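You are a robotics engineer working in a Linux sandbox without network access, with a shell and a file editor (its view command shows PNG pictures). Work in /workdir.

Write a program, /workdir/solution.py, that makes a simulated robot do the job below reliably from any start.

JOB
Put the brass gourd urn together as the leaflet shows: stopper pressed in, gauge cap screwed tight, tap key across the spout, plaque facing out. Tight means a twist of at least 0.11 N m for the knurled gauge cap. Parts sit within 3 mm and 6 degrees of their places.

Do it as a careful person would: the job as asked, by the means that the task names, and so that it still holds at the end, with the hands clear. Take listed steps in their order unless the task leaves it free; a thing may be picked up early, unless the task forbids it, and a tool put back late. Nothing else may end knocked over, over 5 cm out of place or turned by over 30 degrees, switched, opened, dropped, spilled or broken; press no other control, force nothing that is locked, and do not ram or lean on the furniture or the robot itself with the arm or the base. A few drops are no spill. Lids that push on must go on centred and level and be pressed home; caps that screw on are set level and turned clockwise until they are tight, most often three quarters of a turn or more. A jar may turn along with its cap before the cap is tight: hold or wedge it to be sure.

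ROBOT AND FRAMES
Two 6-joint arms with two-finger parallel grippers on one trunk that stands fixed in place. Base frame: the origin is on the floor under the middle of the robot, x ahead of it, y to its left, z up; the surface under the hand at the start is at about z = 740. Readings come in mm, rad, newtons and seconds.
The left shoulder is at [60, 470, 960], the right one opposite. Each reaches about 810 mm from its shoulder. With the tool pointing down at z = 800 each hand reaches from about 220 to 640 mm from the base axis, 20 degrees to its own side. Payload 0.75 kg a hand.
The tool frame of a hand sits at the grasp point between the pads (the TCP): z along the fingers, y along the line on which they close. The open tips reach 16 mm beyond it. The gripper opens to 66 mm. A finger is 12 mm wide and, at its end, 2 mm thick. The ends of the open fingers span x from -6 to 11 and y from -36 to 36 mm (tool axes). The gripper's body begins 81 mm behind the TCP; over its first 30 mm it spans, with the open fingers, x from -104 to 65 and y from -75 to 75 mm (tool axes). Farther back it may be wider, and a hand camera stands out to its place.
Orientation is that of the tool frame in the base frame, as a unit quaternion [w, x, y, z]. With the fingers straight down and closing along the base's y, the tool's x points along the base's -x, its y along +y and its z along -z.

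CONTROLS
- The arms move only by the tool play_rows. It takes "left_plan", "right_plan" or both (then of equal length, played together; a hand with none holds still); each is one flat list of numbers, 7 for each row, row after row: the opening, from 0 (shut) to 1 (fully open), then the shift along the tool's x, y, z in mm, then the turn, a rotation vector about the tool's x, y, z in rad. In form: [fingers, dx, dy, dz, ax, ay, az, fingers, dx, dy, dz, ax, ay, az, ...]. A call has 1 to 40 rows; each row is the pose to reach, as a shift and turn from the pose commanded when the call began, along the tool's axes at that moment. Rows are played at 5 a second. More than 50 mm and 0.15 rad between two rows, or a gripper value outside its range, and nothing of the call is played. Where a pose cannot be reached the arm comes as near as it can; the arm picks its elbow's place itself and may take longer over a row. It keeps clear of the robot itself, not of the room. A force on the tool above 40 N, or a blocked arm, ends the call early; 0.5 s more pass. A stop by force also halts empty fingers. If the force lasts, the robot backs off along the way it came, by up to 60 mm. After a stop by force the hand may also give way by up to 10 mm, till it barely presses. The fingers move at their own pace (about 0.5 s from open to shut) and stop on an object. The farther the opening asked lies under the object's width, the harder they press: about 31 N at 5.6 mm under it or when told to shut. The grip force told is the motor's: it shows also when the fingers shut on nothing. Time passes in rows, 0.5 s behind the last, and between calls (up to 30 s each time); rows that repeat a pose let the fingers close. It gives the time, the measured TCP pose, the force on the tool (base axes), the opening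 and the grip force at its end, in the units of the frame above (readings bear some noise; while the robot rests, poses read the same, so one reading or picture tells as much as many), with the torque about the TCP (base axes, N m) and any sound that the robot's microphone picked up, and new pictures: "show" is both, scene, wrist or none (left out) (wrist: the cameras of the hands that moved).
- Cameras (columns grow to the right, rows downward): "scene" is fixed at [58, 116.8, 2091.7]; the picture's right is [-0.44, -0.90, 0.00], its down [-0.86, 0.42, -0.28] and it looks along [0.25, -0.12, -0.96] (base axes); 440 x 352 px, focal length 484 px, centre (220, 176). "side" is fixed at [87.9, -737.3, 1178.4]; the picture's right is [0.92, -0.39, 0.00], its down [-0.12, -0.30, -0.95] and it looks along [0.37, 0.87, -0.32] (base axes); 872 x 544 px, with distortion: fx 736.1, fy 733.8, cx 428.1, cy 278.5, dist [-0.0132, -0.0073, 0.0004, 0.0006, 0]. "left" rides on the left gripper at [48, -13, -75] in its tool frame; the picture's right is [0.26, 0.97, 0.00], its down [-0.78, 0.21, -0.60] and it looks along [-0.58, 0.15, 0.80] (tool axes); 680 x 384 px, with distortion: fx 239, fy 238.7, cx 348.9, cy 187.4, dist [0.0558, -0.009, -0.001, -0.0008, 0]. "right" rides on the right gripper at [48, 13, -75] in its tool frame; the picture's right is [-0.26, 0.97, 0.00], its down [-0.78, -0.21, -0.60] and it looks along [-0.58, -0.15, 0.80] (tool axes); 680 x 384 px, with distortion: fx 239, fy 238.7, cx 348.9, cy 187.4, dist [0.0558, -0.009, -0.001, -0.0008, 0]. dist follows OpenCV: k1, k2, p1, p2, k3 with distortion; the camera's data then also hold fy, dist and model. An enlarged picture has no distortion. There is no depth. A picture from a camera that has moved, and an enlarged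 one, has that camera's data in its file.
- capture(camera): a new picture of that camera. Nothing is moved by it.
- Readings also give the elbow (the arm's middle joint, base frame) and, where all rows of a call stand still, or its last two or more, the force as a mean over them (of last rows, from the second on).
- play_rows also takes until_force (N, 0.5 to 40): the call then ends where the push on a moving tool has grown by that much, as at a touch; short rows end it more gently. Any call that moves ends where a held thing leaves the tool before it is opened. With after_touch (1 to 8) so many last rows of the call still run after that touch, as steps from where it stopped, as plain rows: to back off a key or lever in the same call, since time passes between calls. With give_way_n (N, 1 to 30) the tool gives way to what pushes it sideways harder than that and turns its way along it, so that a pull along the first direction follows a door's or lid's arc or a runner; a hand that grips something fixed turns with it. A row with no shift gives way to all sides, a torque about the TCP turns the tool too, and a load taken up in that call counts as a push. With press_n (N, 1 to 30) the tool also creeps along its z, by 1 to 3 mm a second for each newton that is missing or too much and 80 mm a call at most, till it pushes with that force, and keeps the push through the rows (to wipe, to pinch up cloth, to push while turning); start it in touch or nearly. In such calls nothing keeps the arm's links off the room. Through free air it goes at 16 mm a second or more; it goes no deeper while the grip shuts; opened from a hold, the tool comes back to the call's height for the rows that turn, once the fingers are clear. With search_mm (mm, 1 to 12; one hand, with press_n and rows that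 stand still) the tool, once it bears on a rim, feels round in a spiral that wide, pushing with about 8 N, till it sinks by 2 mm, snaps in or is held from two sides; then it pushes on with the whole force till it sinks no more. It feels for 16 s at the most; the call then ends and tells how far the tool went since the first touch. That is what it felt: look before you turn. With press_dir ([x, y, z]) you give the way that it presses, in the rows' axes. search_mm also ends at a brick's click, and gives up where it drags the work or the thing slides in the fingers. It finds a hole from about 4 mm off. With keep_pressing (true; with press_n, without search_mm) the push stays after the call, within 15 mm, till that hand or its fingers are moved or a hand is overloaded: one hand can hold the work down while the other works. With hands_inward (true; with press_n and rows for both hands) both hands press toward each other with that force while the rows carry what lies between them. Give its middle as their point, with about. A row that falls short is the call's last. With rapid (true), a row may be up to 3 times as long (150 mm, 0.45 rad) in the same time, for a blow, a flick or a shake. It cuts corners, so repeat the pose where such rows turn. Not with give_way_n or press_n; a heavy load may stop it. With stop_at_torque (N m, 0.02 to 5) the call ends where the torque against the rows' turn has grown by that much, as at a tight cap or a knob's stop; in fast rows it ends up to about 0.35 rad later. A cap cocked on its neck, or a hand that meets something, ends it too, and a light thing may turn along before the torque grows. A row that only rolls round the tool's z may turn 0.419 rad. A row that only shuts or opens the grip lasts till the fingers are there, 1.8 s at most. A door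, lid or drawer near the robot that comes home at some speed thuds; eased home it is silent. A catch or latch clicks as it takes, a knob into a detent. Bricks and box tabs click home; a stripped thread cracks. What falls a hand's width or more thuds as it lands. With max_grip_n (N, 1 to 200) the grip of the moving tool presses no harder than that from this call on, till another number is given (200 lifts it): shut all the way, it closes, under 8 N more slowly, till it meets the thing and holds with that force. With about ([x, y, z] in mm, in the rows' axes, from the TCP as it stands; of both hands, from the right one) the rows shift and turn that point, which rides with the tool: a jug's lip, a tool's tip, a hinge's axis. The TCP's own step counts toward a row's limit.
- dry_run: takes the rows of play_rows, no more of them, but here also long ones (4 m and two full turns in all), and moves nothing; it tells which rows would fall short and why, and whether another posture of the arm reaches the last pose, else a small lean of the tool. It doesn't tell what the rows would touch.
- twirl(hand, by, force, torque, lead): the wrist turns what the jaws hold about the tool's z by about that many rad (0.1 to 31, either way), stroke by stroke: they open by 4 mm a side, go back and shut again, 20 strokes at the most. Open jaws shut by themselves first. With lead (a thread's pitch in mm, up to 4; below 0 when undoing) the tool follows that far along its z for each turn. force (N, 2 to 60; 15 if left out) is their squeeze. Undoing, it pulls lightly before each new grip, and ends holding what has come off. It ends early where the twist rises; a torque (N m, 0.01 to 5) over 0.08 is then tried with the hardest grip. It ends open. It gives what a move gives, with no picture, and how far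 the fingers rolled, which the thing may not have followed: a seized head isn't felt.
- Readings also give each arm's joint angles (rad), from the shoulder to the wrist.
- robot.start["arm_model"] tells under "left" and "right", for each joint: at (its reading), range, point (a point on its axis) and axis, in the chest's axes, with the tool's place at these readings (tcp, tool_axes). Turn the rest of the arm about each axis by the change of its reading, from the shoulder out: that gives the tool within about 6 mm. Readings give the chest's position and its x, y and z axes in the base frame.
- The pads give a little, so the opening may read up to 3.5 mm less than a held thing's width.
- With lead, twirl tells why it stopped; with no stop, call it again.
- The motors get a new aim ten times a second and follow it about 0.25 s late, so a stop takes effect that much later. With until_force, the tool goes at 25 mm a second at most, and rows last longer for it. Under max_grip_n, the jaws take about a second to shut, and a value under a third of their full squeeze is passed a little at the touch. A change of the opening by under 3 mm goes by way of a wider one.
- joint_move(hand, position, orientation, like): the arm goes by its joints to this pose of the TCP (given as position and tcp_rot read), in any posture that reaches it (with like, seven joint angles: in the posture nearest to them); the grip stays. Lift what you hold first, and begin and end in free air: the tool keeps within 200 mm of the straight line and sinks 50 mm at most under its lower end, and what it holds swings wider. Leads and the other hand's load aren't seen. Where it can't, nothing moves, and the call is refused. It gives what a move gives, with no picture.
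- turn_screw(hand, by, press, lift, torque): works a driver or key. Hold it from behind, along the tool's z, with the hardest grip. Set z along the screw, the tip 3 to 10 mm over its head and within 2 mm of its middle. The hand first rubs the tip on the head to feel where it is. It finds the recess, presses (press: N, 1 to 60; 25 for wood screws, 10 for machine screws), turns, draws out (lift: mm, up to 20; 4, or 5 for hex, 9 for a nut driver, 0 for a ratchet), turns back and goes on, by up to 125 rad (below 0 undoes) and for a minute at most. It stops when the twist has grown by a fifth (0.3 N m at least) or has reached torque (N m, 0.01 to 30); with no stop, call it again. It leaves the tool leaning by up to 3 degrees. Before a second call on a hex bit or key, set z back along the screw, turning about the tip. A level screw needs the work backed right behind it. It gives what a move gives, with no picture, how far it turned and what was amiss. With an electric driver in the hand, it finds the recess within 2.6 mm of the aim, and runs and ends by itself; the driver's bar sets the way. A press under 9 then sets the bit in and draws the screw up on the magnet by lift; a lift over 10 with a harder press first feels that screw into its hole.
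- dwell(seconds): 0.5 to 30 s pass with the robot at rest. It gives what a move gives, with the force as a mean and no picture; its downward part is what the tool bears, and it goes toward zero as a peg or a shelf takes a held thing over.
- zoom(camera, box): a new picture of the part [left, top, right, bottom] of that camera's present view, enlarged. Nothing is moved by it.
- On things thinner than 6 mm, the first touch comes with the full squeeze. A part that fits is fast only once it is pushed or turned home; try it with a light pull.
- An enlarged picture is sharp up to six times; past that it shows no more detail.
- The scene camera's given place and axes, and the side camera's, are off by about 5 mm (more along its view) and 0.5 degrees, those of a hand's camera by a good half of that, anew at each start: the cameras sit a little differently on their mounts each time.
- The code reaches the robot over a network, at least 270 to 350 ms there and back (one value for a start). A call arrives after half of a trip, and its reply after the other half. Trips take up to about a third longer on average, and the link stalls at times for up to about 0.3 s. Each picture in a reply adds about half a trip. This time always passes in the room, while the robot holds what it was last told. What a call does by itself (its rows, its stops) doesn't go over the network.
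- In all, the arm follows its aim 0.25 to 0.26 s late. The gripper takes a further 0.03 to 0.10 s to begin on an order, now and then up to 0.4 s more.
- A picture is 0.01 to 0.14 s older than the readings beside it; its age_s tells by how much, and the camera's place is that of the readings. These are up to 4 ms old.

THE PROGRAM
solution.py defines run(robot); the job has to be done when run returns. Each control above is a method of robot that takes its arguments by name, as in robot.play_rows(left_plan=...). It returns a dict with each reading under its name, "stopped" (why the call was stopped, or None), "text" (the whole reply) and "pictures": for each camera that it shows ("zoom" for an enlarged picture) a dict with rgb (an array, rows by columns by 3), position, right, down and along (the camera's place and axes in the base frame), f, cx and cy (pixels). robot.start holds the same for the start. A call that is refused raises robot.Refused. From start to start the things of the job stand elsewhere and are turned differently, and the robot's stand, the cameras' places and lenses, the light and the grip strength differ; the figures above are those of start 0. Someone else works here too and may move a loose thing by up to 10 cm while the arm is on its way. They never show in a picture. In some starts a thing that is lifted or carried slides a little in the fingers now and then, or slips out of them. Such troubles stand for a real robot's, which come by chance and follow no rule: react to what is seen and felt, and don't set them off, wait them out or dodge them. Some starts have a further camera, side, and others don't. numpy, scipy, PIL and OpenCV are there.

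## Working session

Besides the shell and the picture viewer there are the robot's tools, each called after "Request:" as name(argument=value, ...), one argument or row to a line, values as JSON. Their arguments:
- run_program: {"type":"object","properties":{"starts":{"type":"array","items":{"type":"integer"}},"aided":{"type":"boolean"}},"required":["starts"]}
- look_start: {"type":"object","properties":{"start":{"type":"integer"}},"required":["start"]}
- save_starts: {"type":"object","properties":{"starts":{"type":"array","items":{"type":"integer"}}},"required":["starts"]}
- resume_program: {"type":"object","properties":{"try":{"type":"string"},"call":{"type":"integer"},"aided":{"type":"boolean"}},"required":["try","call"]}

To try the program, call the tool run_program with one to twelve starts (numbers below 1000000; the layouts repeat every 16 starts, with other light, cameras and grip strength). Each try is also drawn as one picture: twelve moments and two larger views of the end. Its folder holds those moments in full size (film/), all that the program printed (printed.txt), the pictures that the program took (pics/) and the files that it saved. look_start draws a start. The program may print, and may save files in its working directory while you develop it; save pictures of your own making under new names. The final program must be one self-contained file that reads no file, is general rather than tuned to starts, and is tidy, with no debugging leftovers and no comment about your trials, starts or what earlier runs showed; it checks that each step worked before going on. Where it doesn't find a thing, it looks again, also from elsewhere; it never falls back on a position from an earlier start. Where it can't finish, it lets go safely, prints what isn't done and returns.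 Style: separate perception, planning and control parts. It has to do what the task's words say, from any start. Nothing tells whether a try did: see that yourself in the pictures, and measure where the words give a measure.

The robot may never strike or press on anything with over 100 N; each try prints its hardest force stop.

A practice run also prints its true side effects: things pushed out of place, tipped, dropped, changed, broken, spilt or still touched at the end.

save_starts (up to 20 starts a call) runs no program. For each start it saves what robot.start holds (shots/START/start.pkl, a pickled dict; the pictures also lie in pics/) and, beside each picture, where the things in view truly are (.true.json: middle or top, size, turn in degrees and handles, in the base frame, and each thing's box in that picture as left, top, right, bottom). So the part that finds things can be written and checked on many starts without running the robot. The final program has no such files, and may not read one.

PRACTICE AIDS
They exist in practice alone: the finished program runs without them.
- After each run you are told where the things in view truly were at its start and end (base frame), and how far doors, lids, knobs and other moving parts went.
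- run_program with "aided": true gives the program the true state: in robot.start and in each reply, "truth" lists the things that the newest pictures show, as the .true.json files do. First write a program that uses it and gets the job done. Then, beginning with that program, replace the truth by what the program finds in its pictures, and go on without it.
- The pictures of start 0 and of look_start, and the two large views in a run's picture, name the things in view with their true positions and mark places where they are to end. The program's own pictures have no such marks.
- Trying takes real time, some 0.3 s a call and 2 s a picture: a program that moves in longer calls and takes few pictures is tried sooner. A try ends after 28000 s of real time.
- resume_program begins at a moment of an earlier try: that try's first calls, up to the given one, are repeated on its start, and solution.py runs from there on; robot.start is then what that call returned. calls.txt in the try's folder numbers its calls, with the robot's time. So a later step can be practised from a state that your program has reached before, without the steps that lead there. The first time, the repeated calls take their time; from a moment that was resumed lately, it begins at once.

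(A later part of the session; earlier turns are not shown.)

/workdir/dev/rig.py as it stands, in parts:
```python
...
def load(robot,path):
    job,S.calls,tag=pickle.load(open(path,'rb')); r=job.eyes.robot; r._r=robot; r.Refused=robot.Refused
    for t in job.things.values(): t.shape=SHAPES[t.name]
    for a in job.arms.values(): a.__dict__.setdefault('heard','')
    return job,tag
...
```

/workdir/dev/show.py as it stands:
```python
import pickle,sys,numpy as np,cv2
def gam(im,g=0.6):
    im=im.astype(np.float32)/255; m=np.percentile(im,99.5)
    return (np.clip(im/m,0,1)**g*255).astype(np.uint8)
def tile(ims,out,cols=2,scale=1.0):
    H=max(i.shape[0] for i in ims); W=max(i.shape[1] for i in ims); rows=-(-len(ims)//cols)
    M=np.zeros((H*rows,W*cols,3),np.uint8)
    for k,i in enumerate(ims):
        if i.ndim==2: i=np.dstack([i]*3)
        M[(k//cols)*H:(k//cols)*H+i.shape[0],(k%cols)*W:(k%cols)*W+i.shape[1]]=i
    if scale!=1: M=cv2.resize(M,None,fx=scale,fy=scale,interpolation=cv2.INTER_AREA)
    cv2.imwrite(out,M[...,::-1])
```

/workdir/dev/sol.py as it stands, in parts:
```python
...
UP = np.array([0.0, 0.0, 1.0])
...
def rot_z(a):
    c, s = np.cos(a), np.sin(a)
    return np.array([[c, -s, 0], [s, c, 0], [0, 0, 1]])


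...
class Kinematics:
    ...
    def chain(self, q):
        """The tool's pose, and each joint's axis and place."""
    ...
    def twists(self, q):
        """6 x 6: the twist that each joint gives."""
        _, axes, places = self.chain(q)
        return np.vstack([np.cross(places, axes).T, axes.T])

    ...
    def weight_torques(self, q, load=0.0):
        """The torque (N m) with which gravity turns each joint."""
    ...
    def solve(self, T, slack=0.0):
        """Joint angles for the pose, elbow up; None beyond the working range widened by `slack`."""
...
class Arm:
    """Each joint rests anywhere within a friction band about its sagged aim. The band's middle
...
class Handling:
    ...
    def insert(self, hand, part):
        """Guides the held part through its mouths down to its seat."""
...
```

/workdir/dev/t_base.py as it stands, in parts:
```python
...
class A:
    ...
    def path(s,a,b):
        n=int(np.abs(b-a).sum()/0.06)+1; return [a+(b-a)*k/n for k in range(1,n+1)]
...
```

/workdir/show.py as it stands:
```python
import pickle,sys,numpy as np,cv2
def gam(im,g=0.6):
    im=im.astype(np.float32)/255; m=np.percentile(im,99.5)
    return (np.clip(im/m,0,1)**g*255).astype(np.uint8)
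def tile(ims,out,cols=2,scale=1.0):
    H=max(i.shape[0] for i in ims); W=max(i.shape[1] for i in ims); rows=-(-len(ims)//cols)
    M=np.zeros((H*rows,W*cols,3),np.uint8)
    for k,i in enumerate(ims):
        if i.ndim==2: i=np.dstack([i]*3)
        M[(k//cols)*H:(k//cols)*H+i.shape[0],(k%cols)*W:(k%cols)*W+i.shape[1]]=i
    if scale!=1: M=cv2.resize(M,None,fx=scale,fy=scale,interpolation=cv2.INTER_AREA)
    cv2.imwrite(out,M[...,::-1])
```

```bash
cd /workdir && cat src/i_handling.py src/j_job.py dev/rig.py dev/t_run.py dev/t_res.py dev/t_screw.py res.sh lg.sh m.py build.py
```

```text
# ======================================================================
# Control II: picking, setting down and turning, each checked by eye
# ======================================================================


class Setback(Exception):
    """A step did not work out; the job goes on from a new look at the things."""


def levelled(T, height=TABLE_Z):
    return pose(rot_z(heading(T)), (T[0, 3], T[1, 3], height))


class Handling:
    def __init__(self, robot):
        self.eyes = Eyes(robot)
        self.planner, self.things, self.urn = Planner(self.eyes), self.eyes.things, self.eyes.things["urn"]
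        self.arms = {hand: Arm(robot, hand) for hand in self.eyes.hands.values()}

    def other(self, hand):
        return next(other for other in self.arms if other is not hand)

    def seat(self, part):
        return self.urn.pose @ part.seat

    # ---------------------------------------------------------------- moving about

    def go(self, hand, T):
        """Takes the tool to T through free air, with the other arm out of the way."""
        self.rest(self.other(hand))
        self.follow(hand, T)

    def follow(self, hand, T):
        stations = self.planner.route(hand, T)
        if stations is None:
            raise Setback(f"the {hand.name} hand has no free way")
        self.arms[hand].travel(stations, pace=0.7 if hand.held else 1.0)

    def rest(self, hand):
        if np.linalg.norm((hand.pose - rest_pose(hand))[:3, 3]) > 35:
            self.follow(hand, rest_pose(hand))
            self.arms[hand].reset_aim()

    def align(self, hand, T, point, within=0.6, turned=1.3 * DEG):
        """Brings the tool to the nearby pose T, exactly for `point` (tool's axes). Tells how far that was."""
        arm, goal = self.arms[hand], apply(T, point)
        way = np.linalg.norm(goal - apply(hand.pose, point))
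        if np.linalg.norm(to_six(inverse(T) @ hand.pose)[3:]) > turned:
            stay = max(apply(hand.pose, point)[2] - goal[2], 2)
            q = hand.joints_for(raised(T, stay), slack=0.15)
            if q is None:
                raise Setback(f"the {hand.name} hand does not reach")
            arm.travel([q], pace=0.4)
            way += 3
        arm.settle(point, goal, within)
        return way

    def lift(self, hand, height):
        self.arms[hand].slide(PAD, apply(hand.pose, PAD) + height * UP, step=6)

    def see(self, hand, *things, about=None):
        """Measures the things with the hand's camera, and with the other hand's where that fails.
        The first has to show; the others may be hidden."""
        points = things[0].cloud() if about is None else np.vstack([things[0].cloud(), about])
        seen = self.eyes.look(hand, things, points)
        for watcher, zoom in ((self.other(hand), points), (hand, None)):
            if seen[0] and False not in seen and (watcher is hand or None not in seen):
                break
            again = self.eyes.look(watcher, things, zoom)
            seen = [first or (first if second is None else second) for first, second in zip(seen, again)]
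        for thing, shows in zip(things, seen):
            if shows is False or (shows is None and thing is things[0]):
                thing.doubted = True
                raise Setback(f"the {thing.name} is not where it should be")

    # ---------------------------------------------------------------- gripping

    def reach_for(self, thing, hold):
        """Puts the open fingers round the thing."""
        hand, arm = hold.hand, self.arms[hold.hand]
        clear = thing.cloud()[:, 2].max() - apply(thing.pose @ hold.grasp, PAD)[2] + 17
        if abs(hand.opening - hold.grip.opening) > 2:
            arm.jaws(hold.grip.opening)
        self.go(hand, raised(thing.pose @ hold.grasp, clear + 14))
        spare = (hold.grip.opening - hold.grip.width) / 2
        for _ in range(4):
            self.see(hand, thing)
            if self.align(hand, raised(thing.pose @ hold.grasp, clear), PAD, within=min(spare / 4, 1.5)) < 4:
                break
        arm.slide(PAD, apply(thing.pose @ hold.grasp, PAD), touching=True)
        self.see(hand, thing)
        miss = arm.settle(PAD, apply(thing.pose @ hold.grasp, PAD) + 0.7 * UP, within=1.0, tries=4)
        if np.linalg.norm(miss) > 4:
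            self.lift(hand, clear)
            raise Setback(f"the fingers do not get round the {thing.name}")

    def grip(self, thing, hold, force=200):
        hand = hold.hand
        width = self.arms[hand].jaws(0, force)
        if not hold.grip.width - 6 < width < hold.grip.width + 3:
            self.arms[hand].jaws(hold.grip.opening)
            self.lift(hand, 30)
            thing.doubted = True
            raise Setback(f"the fingers missed the {thing.name}")
        thing.hand_to(hand)
        held = apply(thing.local, (0, 0, hold.grip.height))
        thing.local[1, 3] -= held[1]
        pads = hand.pose @ shift(*PAD)
        thing.loosen(thing.doubt(np.array([0.8, 0.5, 0.8, 1.2 * DEG, 2 * DEG, 1.2 * DEG]), pads))
        thing.mishap = thing.doubt(np.array([3, 0.5, 3, 2.5 * DEG, 8 * DEG, 2.5 * DEG]), pads)
        thing.mishap += thing.doubt(sigmas(0, 3, 0, 0))
        hand.held, hand.grip = thing, hold.grip

    def pick(self, part, hold):
        thing, hand = self.things[part.name], hold.hand
        out = part.mouths[0].height if thing.parent is self.urn else 18 * (thing.parent is not self.eyes.table)
        self.reach_for(thing, hold)
        self.grip(thing, hold)
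        hand.load = part.mass
        hand.read(hand.q)
        self.lift(hand, out + 18)
        hand.strain()
        self.see(hand, thing)

    def release(self, hand, parent, T, sigma):
        """Opens the fingers on a thing that will come to stand at T, and clears them from it."""
        thing = hand.held
        clear = thing.cloud()[:, 2].max() - apply(hand.pose, PAD)[2] + 20
        self.arms[hand].jaws(hand.grip.opening)
        hand.held, hand.load = None, 0.0
        hand.read(hand.q)
        hand.strain()
        thing.put(parent, T, sigma)
        thing.mishap = thing.doubt(3 * sigma)
        self.lift(hand, clear)
        self.see(hand, thing)

    # ---------------------------------------------------------------- setting down

    def watch(self, hand, place, guides):
        self.see(hand, hand.held, *guides, about=place[:3, 3] + 30 * np.vstack([np.eye(3), -np.eye(3)]))

    def hover(self, hand, aim, guides=()):
        """Brings the held thing's foot exactly to the pose that `aim` gives after each look."""
        thing = hand.held
        for _ in range(5):
            self.watch(hand, aim(), guides)
            if self.align(hand, aim() @ inverse(thing.local), thing.local[:3, 3]) < 2:
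                return

    def lower(self, hand, aim, height, guides=(), led=False, beyond=0.0):
        """Lowers the held thing to `height` above the pose that `aim` gives. Tells how much higher it stays."""
        thing, arm = hand.held, self.arms[hand]
        steered = np.array([0, 0, hand.grip.height if led else 0])
        while True:
            above = thing.pose[2, 3] - aim()[2, 3] - height
            stage = above - 24 if above > 36 else 6 if above > 12 else -beyond
            point, goal = apply(thing.local, steered), aim()[:3, 3] + steered + (height + stage) * UP
            start = apply(hand.pose, point)
            for z in np.linspace(start[2], goal[2], int(abs(start[2] - goal[2]) / 9) + 2)[1:]:
                arm.slide(point, np.append(goal[:2], z), step=4, touching=True)
            hand.strain(0.7)
            self.watch(hand, aim(), guides)
            left = thing.pose[2, 3] - aim()[2, 3] - height
            if stage <= 0 or left > stage + 4:
                return left

    def insert(self, hand, part):
        """Guides the held part through its mouths down to its seat."""
        thing = hand.held
        way = self.planner.way_in(hand, part, hand.grip, self.seat(part))
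        if way is None:
            raise Setback(f"the {part.name} cannot be put in as it is held")

        def aim_for(mouth, aside=np.zeros(3)):
            T, guide = shift(*aside) @ self.seat(part) @ way, self.things[mouth.guide]
            if guide is not self.urn:
                T[:2, 3] += (apply(guide.pose, (0, 0, guide.shape.high[2])) - self.seat(part)[:3, 3])[:2]
            return T

        self.go(hand, raised(aim_for(part.mouths[0]), part.mouths[0].height + 22) @ inverse(thing.local))
        for mouth, following in itertools.zip_longest(part.mouths, part.mouths[1:]):
            guides = [self.things[mouth.guide]]
            for attempt in range(5):
                aim = partial(aim_for, mouth, 1.6 * (attempt > 1) * rot_z(2.1 * attempt)[0])
                self.hover(hand, lambda: raised(aim(), mouth.height + 3), guides)
                inside = max(mouth.height - 5, part.proud)
                through = self.lower(hand, aim, inside, guides, beyond=1) < min(mouth.height - inside - 1.5, 3)
                if through and following:
                    through = self.lower(hand, aim, following.height + 5, guides, mouth.snug) < 4
                elif through:
                    through = self.lower(hand, aim, part.proud, guides, mouth.snug, beyond=2) < 1.8
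                if through:
                    break
                self.lift(hand, max(aim()[2, 3] + mouth.height + 6 - thing.pose[2, 3], 3))
                hand.strain()
            else:
                raise Setback(f"the {part.name} does not go in")

    def press(self, hand):
        """Pushes the held stopper down, harder and harder, until it snaps in."""
        arm, foot = self.arms[hand], hand.held.local[:3, 3]
        for force in (6, 11, 17, 24):
            if "snap" not in arm.heard:
                arm.bear(foot, -force * UP)
        arm.bear(foot, -1.0 * UP)
        hand.strain()
        return "snap" in arm.heard

    def leave_in_urn(self, hand, part):
        thing = hand.held
        T = levelled(thing.pose, np.clip(thing.pose[2, 3] - self.seat(part)[2, 3], 0, part.proud) + self.seat(part)[2, 3])
        T[:2, 3] = (T[:2, 3] + self.seat(part)[:2, 3]) / 2
        self.release(hand, self.urn, T, sigmas(0.8, 0.8, 1, 0 if thing.shape.round else 2))

    def set_aside(self, hand, part, spot):
        """Stands the held part on the table."""
        thing = hand.held
        way = self.planner.way_in(hand, replace(part, mouths=(Mouth(25),), leans=(0.0,)), hand.grip, spot)
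        if way is None:
            raise Setback(f"the {part.name} cannot be set down as it is held")
        self.go(hand, raised(spot @ way, 20) @ inverse(thing.local))
        self.hover(hand, lambda: raised(spot @ way, 10))
        self.lower(hand, lambda: spot @ way, 0, beyond=3)
        self.release(hand, self.eyes.table, levelled(thing.pose), sigmas(1.5, 0.3, 0.1, 0 if thing.shape.round else 2))

    # ---------------------------------------------------------------- turning

    def swing(self, hand, axis, angle, sink=0.0):
        """Swings the hand about the upright through `axis`."""
        start, count = hand.pose, int(abs(angle) / (5 * DEG)) + 1
        stations = [hand.joints_for(shift(*axis) @ raised(spin(angle * k / count), -sink * k / count)
                                    @ shift(*-axis) @ start, slack=0.15) for k in range(1, count + 1)]
        stations = list(itertools.takewhile(lambda q: q is not None, stations))
        if stations:
            self.arms[hand].travel(stations, pace=0.6, touching=True)
        hand.strain()
        return wrap(heading(hand.pose @ inverse(start)))

    def turn_urn(self, angle):
        """One stroke of turning the urn on the spot, by its neck."""
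        hold = self.planner.stroke("urn", NECK_GRIP, self.planner.poses(), angle)
        if hold.hand is None:
            raise Setback("no hand can turn the urn")
        self.reach_for(self.urn, hold)
        self.grip(self.urn, hold)
        self.swing(hold.hand, self.urn.pose[:3, 3], hold.turn)
        self.release(hold.hand, self.eyes.table, levelled(self.urn.pose), sigmas(2.5, 0.3, 0.1, 4))
        self.urn.mishap = self.urn.doubt(sigmas(4, 0, 0, 3))
# ======================================================================
# The job
# ======================================================================


class Job(Handling):
    def steps(self):
        return [self.begin, self.survey, self.calibrate, self.face_urn, self.bring_near] + [
            (lambda part=part: self.mount(part)) for part in PARTS.values()] + [self.finish]

    def begin(self):
        for hand, arm in self.arms.items():
            up = hand.kinematics.solve(raised(hand.pose, max(1060 - hand.pose[2, 3], 0)), slack=0.1)
            arm.travel([q for q in (up, hand.kinematics.solve(rest_pose(hand))) if q is not None])
            arm.reset_aim()

    def survey(self):
        view = self.eyes.from_above()
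        for name in LOOKS:
            thing = self.things[name]
            if not (thing.known and self.eyes.check(view, thing)):
                thing.known = False
                if not self.eyes.find(view, name):
                    raise Setback(f"the {name} is not to be seen")
        self.eyes.note_clutter(view)

    def calibrate(self):
        for hand in self.arms:
            self.eyes.look(hand)
            middle = self.urn.pose[:3, 3] + 70 * UP
            for turn, tilt in ((-25, 42), (25, 18)):
                toward = middle - hand.kinematics.shoulder
                T = self.planner.vantage(hand, middle, np.arctan2(toward[1], toward[0]) + turn * DEG, tilt * DEG, 330)
                if T is not None:
                    self.go(hand, T)
                    self.eyes.look(hand)

    def face_urn(self):
        left = self.planner.urn_turn()
        while abs(left) > 6 * DEG:
            before = heading(self.urn.pose)
            self.turn_urn(left)
            left -= wrap(heading(self.urn.pose) - before)

    def bring_near(self):
        poses = self.planner.poses()
        for part in PARTS.values():
            direct = self.planner.transfer(part, poses[part.name], self.seat(part), poses, poses)
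            if direct.quality < 0.35:
                quality, hold, spot = self.planner.detour(part, poses, poses)
                if quality > direct.quality + 0.1:
                    self.pick(part, hold)
                    self.set_aside(hold.hand, part, spot)
            poses[part.name] = self.seat(part)

    def mount(self, part):
        poses = self.planner.poses()
        hold = self.planner.transfer(part, poses[part.name], self.seat(part), poses, poses)
        if hold.hand is None:
            raise Setback(f"no hand can fit the {part.name}")
        self.pick(part, hold)
        self.arms[hold.hand].heard = ""
        self.insert(hold.hand, part)
        if part.name == "stopper":
            self.press(hold.hand)
        self.leave_in_urn(hold.hand, part)

    def finish(self):
        for hand in self.arms:
            self.rest(hand)
# dev wrapper: logging, overlays, checkpoints
import sys; sys.path.insert(0,'/workdir/dev')
import sol
from sol import *
import dv, pickle, os, time, json, traceback, functools
np.set_printoptions(suppress=True,precision=1,linewidth=220)
OUT=open('log.txt','w',buffering=1) if '/runs/' in os.getcwd() else sys.stdout
class S: active=None; calls=0; depth=0; job=None; truth={}; t=0; views=0
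def log(*a): print(f'{S.calls:4d} '+' '*S.depth+' '.join(map(str,a)),file=OUT)
class Rec:
    def __init__(s,r): s._r=r; s.start=r.start; s.Refused=r.Refused
    def __getattr__(s,n):
        if n.startswith('_'): raise AttributeError(n)
        def f(**k):
            r=getattr(s._r,n)(**k); S.calls+=1; S.t=r.get('t',S.t)
            if r.get('truth'): S.truth={t['name'].split()[-1]:t for t in r['truth']}
            if r.get('stopped'): log('STOPPED',r['stopped'])
            extra={k:v for k,v in r.items() if any(w in k for w in ('sound','short','heard'))}
            if extra: log('EXTRA',extra)
            return r
        return f
    def __getstate__(s): return dict(start={k:v for k,v in s.start.items()})
    def __setstate__(s,d): s.__dict__.update(d)
def six(T): v=to_six(T); return f'{v[:3]}{v[3:]/DEG}'
def flush():
    by={}
    for v,n,m in dv.LOG: by.setdefault(id(v),(v,[]))[1].append((n,m))
    for v,ms in by.values():
        cv2.imwrite(f'v{S.calls:04d}.jpg',dv.draw(v,ms)[...,::-1])
    txt=' '.join(f'{n}{m.support:.2f}'.replace('0.','.') if m else f'{n}-' for _,n,m in dv.LOG); dv.LOG.clear(); return txt
def wrapm(cls,name,after=None,quiet=False):
    f=getattr(cls,name)
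    @functools.wraps(f)
    def g(self,*a,**k):
        if not quiet: log(name,*[getattr(x,'name',None) or (f'{x.hand.name} q{x.quality:.2f} tilt{np.arccos(-x.grasp[2,2])/DEG:.0f} turn{x.turn/DEG:.0f}' if isinstance(x,Hold) and x.hand else f'{x:.2f}' if isinstance(x,float) else '') for x in a]); S.depth+=1
        try: r=f(self,*a,**k)
        except Exception as e:
            if not quiet and not getattr(e,'told',0): log('!!',repr(e)); e.told=1; pickle.dump((self,S.calls,-1),open(f'fail_{S.calls}.pkl','wb'))
            raise
        finally: S.depth-=not quiet
        if after: after(self,r,*a,**k)
        return r
    setattr(cls,name,g)
def rel(E,t):
    p=PARTS.get(t.name)
    if not p: return ''
    D=inverse(E.things['urn'].pose@p.seat)@t.pose; s=''
    if np.linalg.norm(D[:2,3])<25: s=f' seat{D[:3,3]}{to_six(D)[3:]/DEG if not t.shape.round else (D[:2,2]/DEG)}'
    if isinstance(t.parent,Hand): s+=f' inhand{apply(t.local,(0,0,t.parent.grip.height))-PAD} tilt{np.arctan2(-t.local[0,2],-t.local[2,2])/DEG:.0f}/{t.local[1,2]/DEG:.0f}'
    return s
def after_look(E,r,hand,wanted=(),points=None):
    b=getattr(S,'before',None); d=to_six(inverse(b)@hand.pose)
    log('look' if not wanted or hand is S.active else 'OTHER',flush(),f'dH{np.linalg.norm(d[:3]):.1f}/{np.linalg.norm(d[3:])/DEG:.1f}',rel(E,wanted[0]) if wanted else '',f'w{hand.opening}')
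def after_pic(E,r,hand,*a,**k): S.before=hand.pose.copy()
wrapm(Eyes,'look',after_look,True); wrapm(Eyes,'from_hand',after_pic,True)
wrapm(Eyes,'find',lambda E,r,v,n,*a,**k: log('find',n,r,E.things[n].pose[:3,3],' '.join(f'{m.support:.2f}' for _,_,m in dv.LOG[-5:] if m)) if not r or S.calls>40 else None,True)
wrapm(Eyes,'note_clutter',lambda *a: flush(),True)
wrapm(Arm,'settle',lambda A,r,*a,**k: log('settle',r) if np.linalg.norm(r)>1.2 else None,True)
for n in ('pick','grip','insert','release','set_aside','turn_urn','press','screw','recover','survey','mount'):
    if hasattr(Job,n): wrapm(Job,n)
_see=Job.see
def see(self,hand,*a,**k): S.active=hand; return _see(self,hand,*a,**k)
Job.see=see
wrapm(Job,'lower',lambda J,r,*a,**k: log(f'lowered {r:.1f}'),True)
wrapm(Job,'swing',lambda J,r,h,ax,an,*a,**k: log(f'swing {an/DEG:.0f} -> {r/DEG:.0f}'),True)
MOVES=[]
_play=Arm.play
def play(self,aims,**k):
    q0,a0,f0,t0=self.hand.q.copy(),self.aim,self.friction.copy(),S.t; who=[f.name for f in traceback.extract_stack()[-6:-1]]
    try: _play(self,aims,**k)
    finally:
        MOVES.append(dict(hand=self.hand.name,q0=q0,a0=a0,aims=aims,q1=self.hand.q.copy(),f=f0,t0=t0,t1=S.t,who=who,call=S.calls,load=self.hand.load,held=self.hand.held and self.hand.held.name,sh=self.kinematics.shoulder))
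Arm.play=play
import atexit
def save(job,tag): pickle.dump((job,S.calls,tag),open(f'state_{S.calls}.pkl','wb')); log('saved',tag)
def load(robot,path):
    job,S.calls,tag=pickle.load(open(path,'rb')); r=job.eyes.robot; r._r=robot; r.Refused=robot.Refused
    for t in job.things.values(): t.shape=SHAPES[t.name]
    for a in job.arms.values(): a.__dict__.setdefault('heard','')
    return job,tag
def main(robot,state=None,stop=None):
    job,first=load(robot,state) if state else (Job(Rec(robot)),0); t=time.time()
    try:
        for k,step in list(enumerate(job.steps()))[first:stop]:
            save(job,k); step()
    except Exception: traceback.print_exc(file=OUT); print(traceback.format_exc()[-120:])
    pickle.dump(MOVES,open('moves.pkl','wb'))
    log('end',f'sim {S.t} real {time.time()-t:.0f}'); return job
import sys; sys.path.insert(0,'/workdir/dev')
import rig
def run(robot): rig.main(robot)
import sys; sys.path.insert(0,'/workdir/dev')
import rig
def run(robot): rig.main(robot,'/workdir/runs/023_start5/state_208.pkl',None)
import sys; sys.path.insert(0,'/workdir/dev')
import rig
from rig import *
def tr(*n): return ' '.join(f"{k} {S.truth[k]['centre']} {S.truth[k].get('yaw')}/{S.truth[k].get('tilt')}" for k in n if k in S.truth)
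def lag(arm):
    q=arm.hand.q; return (arm.kinematics.solve(arm.aim,slack=.3)+arm.offset(q)-q)*1e3
def run(robot):
    job,_=load(robot,'/workdir/runs/027_start5/state_439.pkl')
    part=PARTS['cap']; poses=job.planner.poses(); cap=job.things['cap']
    hold=job.planner.transfer(part,poses[part.name],job.seat(part),poses,poses)
    job.pick(part,hold); hand=hold.hand; job.insert(hand,part); arm=job.arms[hand]
    job.release(hand,job.urn,levelled(cap.pose,cap.pose[2,3]),sigmas(.8,.8,1,0))
    log(tr('cap','urn','tube'),S.truth['cap'])
    for n in range(6):
        hold=job.planner.stroke('cap',part.grips[0],job.planner.poses(),-120*DEG); hand=hold.hand; arm=job.arms[hand]
        job.reach_for(cap,hold); job.grip(cap,hold,14 if n<5 else 200); axis=job.seat(part)[:3,3]
        log('lag',lag(arm),'band',arm.friction[:,1]*1e3,arm.reply[hand.name+'_gripper_force'])
        k=int(round(abs(hold.turn)/DEG/20)); start=hand.pose
        for i in range(1,k+1):
            st=[hand.joints_for(shift(*axis)@raised(spin(hold.turn*(i-1+j/4)/k),-1.5-.3*i)@shift(*-axis)@start,slack=.15) for j in (1,2,3,4)]
            arm.travel(st,pace=.6,touching=True); hand.strain(.5); r=arm.reply
            job.eyes.look(hand,[cap,job.urn],cap.cloud())
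            log('   lag',lag(arm),'M',np.array(r[hand.name+'_moment'])*100,'F',r[hand.name+'_ft_force'],tr('cap','urn'))
        job.release(hand,job.urn,raised(job.seat(part),cap.pose[2,3]-job.seat(part)[2,3]),sigmas(.5,.8,1,0))
#!/bin/bash
# res.sh RUN CALL [stop]: make solution.py resume from that checkpoint
d=$(ls -d /workdir/runs/$(printf %03d $((10#$1)))_*)
cat > /workdir/dev/t_res.py <<F
import sys; sys.path.insert(0,'/workdir/dev')
import rig
def run(robot): rig.main(robot,'$d/state_$2.pkl',${3:-None})
F
cd /workdir; python build.py t_res; basename $d
#!/bin/bash
# lg.sh RUN_START from to : compact log
awk -v a=${2:-0} -v b=${3:-99999} '$1+0>=a && $1+0<=b' /workdir/runs/$(printf %03d $((10#${1%_*})))_start${1#*_}/log.txt | sed -E 's/ +/ /g; s/\[ /[/g; s/ \]/]/g; s/ inhand/ in/; s/ tilt/ t/' | cut -c1-${W:-150}
# montage: python m.py cols RUN_START call...   or   python m.py cols files...
import sys,cv2,glob,numpy as np
cols=int(sys.argv[1]); a=sys.argv[2:]
if '/' not in a[0]:
    r,s=a[0].split('_'); a=[f'/workdir/runs/{int(r):03d}_start{s}/v{int(x):04d}.jpg' for x in a[1:]]
ims=[]; W=680 if cols<3 else 500
for f in a:
    i=cv2.imread(f)
    if i is None: print('missing',f); continue
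    i=cv2.resize(i,(W,int(i.shape[0]*W/i.shape[1])),interpolation=cv2.INTER_AREA); cv2.putText(i,f.split('/')[-1],(4,14),0,.5,(0,255,255),1); ims.append(i)
h=max(i.shape[0] for i in ims); ims=[np.pad(i,((0,h-i.shape[0]),(0,0),(0,0))) for i in ims]
while len(ims)%cols: ims.append(0*ims[0])
cv2.imwrite('/tmp/m.png',np.vstack([np.hstack(ims[k:k+cols]) for k in range(0,len(ims),cols)]))
import glob,sys
src='\n\n'.join(open(f).read().rstrip()+'\n' for f in sorted(glob.glob('/workdir/src/[a-z]_*.py')))
open('/workdir/dev/sol.py','w').write(src)
if len(sys.argv)>1:
    open('/workdir/solution.py','w').write(src if sys.argv[1]=='final' else open(f'/workdir/dev/{sys.argv[1]}.py').read())
```

```bash
cd /workdir && cat dev/dv.py && ls runs && ls runs/029_start7 | head -20 && ls runs/029_start7/pics | head -20 && du -sh runs && df -h /workdir | tail -1 && tail -5 runs/029_start7/calls.txt
```

```text
# dev helpers: overlays and truth comparison
import sol
from sol import *
from show import *
def truth_poses(tr):
    W={}
    for t in tr or []:
        k=t['name'].split()[-1]
        if k in SHAPES and 'foot_top_z' in t and 'gift' not in t['name']:
            W[k]=pose(rot_z(t['yaw']*DEG),[*t['centre'][:2],t['foot_top_z'][0]])
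            if k=='urn': W[k]=W[k]@shift(-6.5,28.5,0)
    return W
def draw(view,matches,z=1):
    im=cv2.resize(gam(view.rgb),None,fx=z,fy=z,interpolation=cv2.INTER_CUBIC)
    for name,m in matches:
        if m is None or not hasattr(m,'weights'): continue
        px=view.project(apply(m.pose,m.outline.points))
        for p,w in zip(px,m.weights): cv2.circle(im,tuple(np.round(((p+.5)*z-.5)*16).astype(int)),16,(0,255,0) if w>.4 else (255,0,0),-1,cv2.LINE_AA,4)
        cv2.putText(im,f'{name} {m.support:.2f}',tuple((px.mean(0)*z).astype(int)),0,.45,(0,255,255),1)
    return im
LOG=[]
_bm=sol.best_match
def bm(view,shape,*a):
    m=_bm(view,shape,*a); n=[k for k,v in SHAPES.items() if v is shape]; LOG.append((view,n[0] if n else type(shape).__name__,m)); return m
sol.best_match=bm
002_start0
003_start0
005_start14
005_start3
005_start5
005_start6
006_start5
007_start2
008_start2
009_start12
010_start12
011_start0
011_start5
011_start7
012_start12
013_start12
014_start12
015_start12
016_start5
017_start5
018_start1
018_start11
018_start12
018_start14
018_start4
018_start9
019_start0
020_start5
021_start5
022_start5
023_start5
024_start5
025_start5
026_start5
027_start5
028_start5
029_start2
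029_start7
calls.txt
fail_414.pkl
film
film.png
log.txt
moves.pkl
pics
printed.txt
solution.py
state_0.pkl
state_167.pkl
state_18.pkl
state_224.pkl
state_271.pkl
state_30.pkl
state_4.pkl
v0018.jpg
v0019.jpg
v0021.jpg
v0023.jpg
000_left.json
000_left.png
000_right.json
000_right.png
000_scene.json
000_scene.png
000_side.json
000_side.png
007_scene.json
007_scene.png
008_zoom.json
008_zoom.png
009_zoom.json
009_zoom.png
010_zoom.json
010_zoom.png
011_zoom.json
011_zoom.png
012_zoom.json
012_zoom.png
985M	runs
/dev/vda        252G  2.6G   79G   4% /
410 573.2 s play_rows
411 574.8 s play_rows
412 575.2 s zoom
413 575.8 s zoom
414 577.5 s play_rows
```

View /workdir/start0/pics/000_side.png

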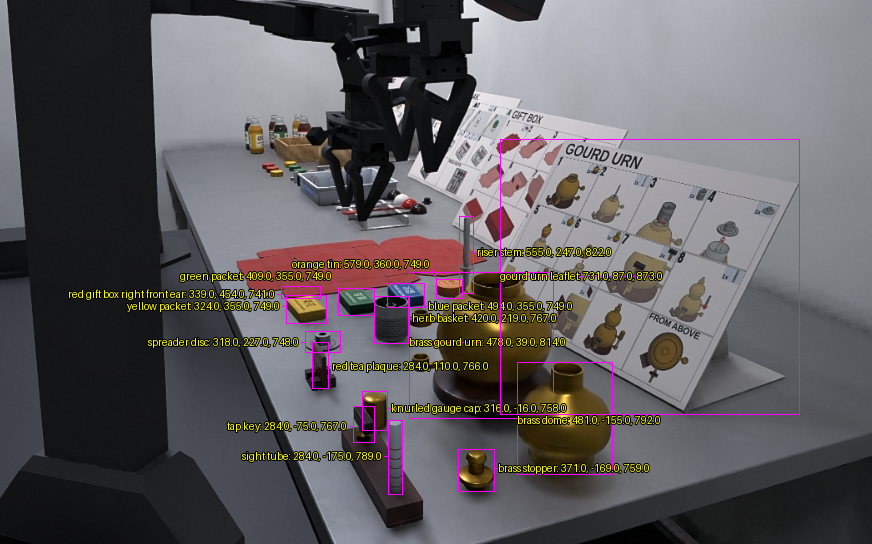

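```bash
cd /workdir && cat > dev/fr1.py <<'E'
import sys; sys.path.insert(0,'/workdir/dev')
from sol import *
import pickle
np.set_printoptions(suppress=True,precision=1,linewidth=220,sign=' ',floatmode='fixed')
M=pickle.load(open(sys.argv[1],'rb')); a,b=int(sys.argv[2]),int(sys.argv[3])
for m in M:
    if not a<=m['call']<=b: continue
    K=Kinematics(m['sh']); q0,q1=m['q0'],m['q1']; A0=K.solve(m['a0'],.4); A1=K.solve(m['aims'][-1],.4)
    sag=Arm.SAG*K.weight_torques(q1,m['load'])
    who=[w for w in m['who'] if w in('settle','slide','travel','jaws','bear','lift','lower')]
    print(m['call'],'/'.join(who)[:12].ljust(12),len(m['aims']),'dA',np.clip((A1-A0)*1e3,-99,99),'dq',np.clip((q1-q0)*1e3,-99,99),'lag',(A1+sag-q1)*1e3)
print(m['f'].T*1e3)
E
python dev/fr1.py runs/029_start2/moves.pkl 60 110
```

```text
60 settle/slide 2 dA [ -0.1 -14.4  21.2  -0.5  -6.7   1.3] dq [ 0.3 -1.7 11.1  0.1 -9.0  0.0] lag [ -4.8 -11.8   1.1   3.4   3.2  -3.4]
61 settle/slide 2 dA [ -0.3  14.9 -19.9   0.5   4.8  -1.3] dq [-1.8  0.5 -1.9  0.1 -0.1  0.0] lag [ -3.3   2.6 -16.9   3.9   8.2  -4.6]
62 settle/slide 2 dA [ 8.7  1.9 -1.9 -4.8  1.5  9.1] dq [ -0.2   1.0 -13.9  -0.1  10.6  -0.0] lag [ 5.6  3.5 -4.9 -0.9 -0.9  4.5]
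63 settle/slide 2 dA [  0.8 -17.0  22.0  -0.8  -4.7   1.8] dq [ 0.9 -1.1  6.2  0.2 -2.3  2.0] lag [  5.4 -12.4  10.9  -1.9  -3.3   4.3]
64 lower/slide  3 dA [ -0.0  -1.6  14.9  -1.0 -13.1   2.7] dq [  0.8  -1.7  18.2  -1.3 -14.5   2.0] lag [  4.6 -12.4   7.6  -1.6  -2.0   4.9]
65 lower/slide  3 dA [ -9.6  -4.9  25.1   3.7 -21.6  -6.1] dq [ -0.9  -4.0  27.7   0.3 -25.4   1.0] lag [ -4.1 -13.3   5.0   1.8   1.8  -2.1]
67 lower/slide  4 dA [ -1.6  -1.6  34.1  -1.9 -32.3   4.9] dq [ -3.0  -0.8  34.2  -1.1 -33.9   0.7] lag [ -2.3 -13.5   4.0   0.2   2.7   2.8]
68 lower/slide  3 dA [ 10.5  -0.4  26.2  -8.4 -23.4  16.9] dq [  3.1  -1.4  17.3  -6.7 -17.6  14.0] lag [  5.1 -12.6  13.0  -1.3  -3.1   5.7]
69 lower/slide  4 dA [ -9.9  -2.6  30.0   2.9 -28.8  -5.0] dq [  0.0  -1.1  37.0   0.1 -32.5   0.0] lag [ -4.9 -14.1   6.1   1.5   0.6   0.7]
71 lower/slide  4 dA [ -1.3  -1.8  36.2  -3.0 -34.0   6.2] dq [ -3.1  -3.9  44.5  -1.2 -40.5   2.3] lag [-1.6 -9.9 -4.2 -1.2  5.7  4.8]
72 lower/slide  3 dA [ 10.8   0.9  31.4 -10.4 -29.5  20.0] dq [  6.5  -1.4  22.0 -11.5 -23.5  23.0] lag [ 2.7 -7.7  5.2  0.1 -0.4  1.8]
73 lower/slide  3 dA [-10.1  -0.4  29.8   2.2 -30.8  -4.7] dq [ -2.8  -1.3  24.0  -0.3 -28.3  -0.0] lag [-4.6 -6.8 11.0  2.5 -2.8 -2.8]
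75 lower/slide  4 dA [ -1.9   2.6  30.0  -3.5 -32.3   5.9] dq [ -3.1  -0.6  31.5  -0.9 -34.6   0.7] lag [-3.2 -3.2  6.3 -1.0 -1.5  3.0]
76 lower/slide  3 dA [ 10.9   3.8  29.4 -12.1 -30.1  22.0] dq [  3.7  -0.4  23.8 -10.8 -28.1  21.0] lag [ 4.0  1.0 11.9 -2.1 -3.5  4.0]
77 lower/slide  4 dA [-11.5   2.3  29.0   2.0 -32.9  -5.6] dq [ -5.1  -0.7  33.7   0.0 -36.6   0.0] lag [-2.4  3.9  7.1 -0.3  0.1 -1.6]
79 lower/slide  3 dA [ 11.0   8.3  29.1 -14.4 -34.0  24.9] dq [  1.8   1.1  28.4 -14.2 -37.5  18.0] lag [ 6.6 12.3  5.7 -0.6  2.8  6.4]
80 lower/slide  3 dA [ -0.4   5.1  14.6  -3.9 -19.3   5.7] dq [  1.6   3.7  11.3  -2.9 -13.8   7.0] lag [ 4.6 13.7  9.0 -1.6 -2.7  5.0]
81 lower/slide  3 dA [-10.8   4.1  17.3   2.7 -23.3  -7.3] dq [ -0.4   3.6  19.6  -0.0 -24.8   2.0] lag [-5.8 14.1  6.7  1.0 -1.2 -4.3]
83 lower/slide  3 dA [  2.0  26.6 -52.9   4.3  26.1  -5.6] dq [ -0.1  26.5 -35.5   1.2  24.7  -3.7] lag [ -4.0  16.0 -12.8   4.4  -0.5  -4.9]
86 settle/slide 2 dA [ -1.2 -18.6  29.4  -1.5 -10.8   1.8] dq [-0.2  2.3  3.1 -0.9 -9.2  1.3] lag [-4.7 -3.1 11.3  2.9 -2.3 -3.1]
87 settle/slide 2 dA [-0.3 -0.8  5.6 -0.8 -4.8  1.1] dq [-0.5 -0.4 13.0 -0.2 -9.6 -0.0] lag [-4.5 -3.5  3.9  2.2  2.5 -2.0]
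88 settle/slide 2 dA [ 11.0  17.6 -48.5  -0.9  32.5   4.6] dq [  3.4   0.1 -27.0   0.3  27.9   1.0] lag [  3.0  14.0 -17.5   1.1   7.1   1.6]
89 settle/slide 3 dA [-12.1 -14.6  34.7   3.9 -22.3  -9.4] dq [ -4.0   0.1  14.0  -0.2 -16.3  -3.0] lag [-5.0 -0.7  3.2  5.2  1.0 -4.7]
90 settle/slide 2 dA [ 9.9  1.8  8.3 -8.9 -7.6 16.1] dq [ 0.8 -0.5  1.1 -3.1 -4.5  9.0] lag [ 4.1  1.6 10.4 -0.6 -2.0  2.3]
91 settle/slide 2 dA [ 0.1 -1.4  4.0 -0.6 -2.5  1.0] dq [ 1.2  0.2  7.0 -1.7 -3.1  1.0] lag [ 3.0 -0.0  7.4  0.5 -1.4  2.3]
93 settle/slide 2 dA [ -9.1  12.4 -28.3   9.6  13.4 -16.8] dq [  0.1   0.9 -11.5   3.2   8.4  -6.7] lag [ -6.3  12.5 -12.2   5.9   3.0  -7.5]
94 settle/slide 2 dA [ -0.8 -13.8  23.0  -1.4  -9.2   1.9] dq [-3.3  0.2 -0.9  0.4 -0.6 -3.0] lag [-3.8 -1.4 11.8  4.0 -5.6 -2.6]
95 settle/slide 2 dA [10.5  1.2  6.7 -8.9 -5.3 16.3] dq [ 1.6 -0.1 10.4 -4.6 -7.8  9.0] lag [ 5.1 -0.1  8.1 -0.2 -3.1  4.6]
96 settle/slide 2 dA [  1.1  14.8 -27.9   2.1  13.0  -2.7] dq [ 1.4  0.3 -5.8  0.1  6.3  0.0] lag [  4.8  14.4 -14.0   1.9   3.6   1.9]
97 settle/slide 2 dA [ 0.1  1.9 -0.9 -0.3 -1.0  0.5] dq [ 1.6  0.3 -1.1 -0.0  0.6  1.0] lag [  3.4  16.1 -13.9   1.6   2.0   1.4]
98 settle/slide 2 dA [ -9.5   2.0  -1.7   6.4  -2.5 -12.3] dq [-1.3  0.5  0.0  2.2 -3.8 -5.0] lag [ -4.9  17.6 -15.5   5.8   3.5  -5.9]
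99 lower/slide  3 dA [ -1.9 -15.0  40.1  -4.2 -24.9   5.5] dq [ -3.2   0.0  17.3   1.4 -19.4  -0.0] lag [-3.6  2.5  7.2  0.0 -2.0 -0.4]
100 lower/slide  3 dA [  9.6   5.9  20.1 -12.9 -23.0  21.5] dq [  2.9  -0.1  21.1 -12.6 -26.3  18.0] lag [ 3.1  8.4  6.2 -0.2  1.3  3.1]
102 lower/slide  2 dA [ -9.9  22.0 -52.0  14.0  26.8 -23.2] dq [ -0.9  18.5 -35.1   8.1  22.3 -13.4] lag [ -5.6  13.4 -13.0   5.0   5.2  -6.1]
104 jaws         3 dA [ 0.0  0.0  0.0  0.0  0.0  0.0] dq [ -2.0   4.7 -10.2   4.0   8.1  -6.7] lag [-3.8  9.7 -4.0  0.2 -3.4  0.8]
105 lift/slide   7 dA [ 12.7 -30.4 -99.0  18.2  99.0 -25.1] dq [  4.3  -4.8 -99.0  20.3  99.0 -27.0] lag [  4.6 -16.7  -3.2  -2.3  -6.7   2.7]
107 jaws         3 dA [ 0.0  0.0  0.0  0.0  0.0  0.0] dq [ 0.4 -4.8 -2.3 -0.5 -7.4  0.0] lag [  4.2 -10.7  -2.1  -2.5  -0.0   2.8]
108 travel       19 dA [ 19.0 -99.0  99.0  99.0 -99.0 -99.0] dq [ 22.8 -99.0  99.0  99.0 -99.0 -99.0] lag [  0.4  -4.5  -1.2   5.2   2.2 -16.5]
110 settle/slide 5 dA [-13.1  56.4 -20.3  34.3 -20.4 -53.1] dq [ -7.4  37.6  -7.5  35.5 -21.4 -57.8] lag [ -5.1  15.2 -15.1   4.8   2.7 -11.5]
[[-0.4 -0.3  4.1  0.0 -5.2 -3.2]
 [ 4.6 11.4  8.6  2.3  3.1  4.7]]
```

```bash
cd /workdir && cat > dev/fr2.py <<'E'
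import sys; sys.path.insert(0,'/workdir/dev')
from sol import *
import pickle,glob
np.set_printoptions(suppress=True,precision=2,linewidth=220,sign=' ',floatmode='fixed')
D=[]
for f in sys.argv[1:]:
    R=[]
    for m in pickle.load(open(f,'rb')):
        K=Kinematics(m['sh']); A=[K.solve(a,.4) for a in [m['a0']]+m['aims'][-8:]]
        if any(a is None for a in A): continue
        T,_,_=K.chain(m['q1']); tw=K.twists(m['q1']); p=T[:3,3]-40*UP; J=tw[:3]+np.cross(tw[3:].T,p).T
        J=rot_z(-m['q1'][0])@J
        R.append(dict(m,A=np.array(A),tau=K.weight_torques(m['q1'],m['load']),J=J))
    D.append(R)
def evaluate(BAND,noise,bsig,drift,drift0,touch=False,hi=0.1,SAG=Arm.SAG,show=False):
    E=[]
    for R in D:
        st={h:(np.column_stack([np.zeros(6),BAND]),np.array([np.diag([4e-3,bsig*b])**2 for b in BAND])) for h in('left','right')}
        for m in R:
            F,C=st[m['hand']]; off=SAG*m['tau']+F[:,0]; q=m['q0'].copy()
            if 'settle' in m['who'] and len(m['aims'])<8:
                for a in m['A'][1:]:
                    pull=a+off-q; q=q+pull-np.clip(pull,-F[:,1],F[:,1])
                E.append(m['J']@(m['q1']-q))
            if 'jaws' in m['who'] or 'bear' in m['who']: continue
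            if not touch and ('lower' in m['who'] or ('reach_for' in m['who'] and m['who'][-3]=='reach_for' and 'slide' in m['who'])): continue
            lag,moved=m['q1']-m['A'][-1]-off,m['q1']-m['q0']
            C[:,0,0]+=(drift0+drift*min(np.abs(moved).max()/.2,1))**2
            for j in range(6):
                dr=abs(lag[j])>F[j,1]
                if dr or .002<abs(moved[j])<hi:
                    way=-np.sign(lag[j]) if dr else np.sign(moved[j]); row=np.array([1,-way]); g=C[j]@row/(row@C[j]@row+noise[j]**2)
                    F[j]+=g*(lag[j]+way*F[j,1]); C[j]-=np.outer(g,row@C[j])
        if show: print({h:(st[h][0].T*1e3).round(1).tolist() for h in st})
    E=np.array(E); return len(E),np.sqrt((E**2).mean(0)),np.median(np.abs(E),0)
if __name__=='__main__':
    B=Arm.BAND; n=np.full(6,1.5e-3); n2=np.array([1.2,1.8,4,1.8,3,2])*1e-3; B2=np.array([4.8,12,9,2.5,3,4.7])*1e-3
    print(*evaluate(B,n,.3,4e-3,5e-4,show=True))
    for b,nn in((B,n2),(B2,n2)):
        for dr in(1e-3,2e-3,4e-3):
            for d0 in (2e-4,5e-4): print(dr,d0,*evaluate(b,nn,.25,dr,d0))
    print(*evaluate(B2,n2,.25,2e-3,2e-4,touch=True))
    print(*evaluate(B2,n2,.25,2e-3,2e-4,hi=9))
E
python dev/fr2.py runs/029_start2/moves.pkl runs/029_start7/moves.pkl
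```

```text
{'left': [[-2.5, 0.7, -2.3, 4.2, -1.0, -3.9], [4.6, 12.7, 10.3, 2.7, 2.7, 4.1]], 'right': [[-0.7, -1.4, 8.1, 2.6, -7.2, -8.9], [4.6, 11.3, 8.6, 2.2, 3.1, 4.7]]}
{'left': [[0.6, -2.1, 7.1, -1.2, 1.9, 4.3], [6.6, 12.5, 9.7, 3.2, 2.8, 4.9]], 'right': [[-1.6, 3.7, 11.8, -7.9, -6.2, 2.5], [4.5, 14.1, 9.1, 2.4, 2.9, 4.0]]}
366 [ 0.87  0.87  1.91] [ 0.50  0.44  0.99]
0.001 0.0002 366 [ 0.78  0.88  1.73] [ 0.45  0.43  0.99]
0.001 0.0005 366 [ 0.78  0.90  1.74] [ 0.44  0.43  0.99]
0.002 0.0002 366 [ 0.79  0.89  1.82] [ 0.45  0.44  1.01]
0.002 0.0005 366 [ 0.81  0.90  1.80] [ 0.45  0.44  0.99]
0.004 0.0002 366 [ 0.84  0.88  1.88] [ 0.47  0.43  1.00]
0.004 0.0005 366 [ 0.84  0.89  1.85] [ 0.48  0.47  1.02]
0.001 0.0002 366 [ 0.75  0.85  1.72] [ 0.47  0.45  0.99]
0.001 0.0005 366 [ 0.75  0.88  1.73] [ 0.47  0.44  0.98]
0.002 0.0002 366 [ 0.77  0.86  1.81] [ 0.45  0.45  0.99]
0.002 0.0005 366 [ 0.76  0.87  1.79] [ 0.45  0.46  1.00]
0.004 0.0002 366 [ 0.81  0.84  1.88] [ 0.46  0.45  1.01]
0.004 0.0005 366 [ 0.81  0.85  1.85] [ 0.46  0.47  1.02]
366 [ 0.78  0.86  1.82] [ 0.45  0.44  0.99]
366 [ 0.81  0.92  1.93] [ 0.46  0.45  1.05]
```

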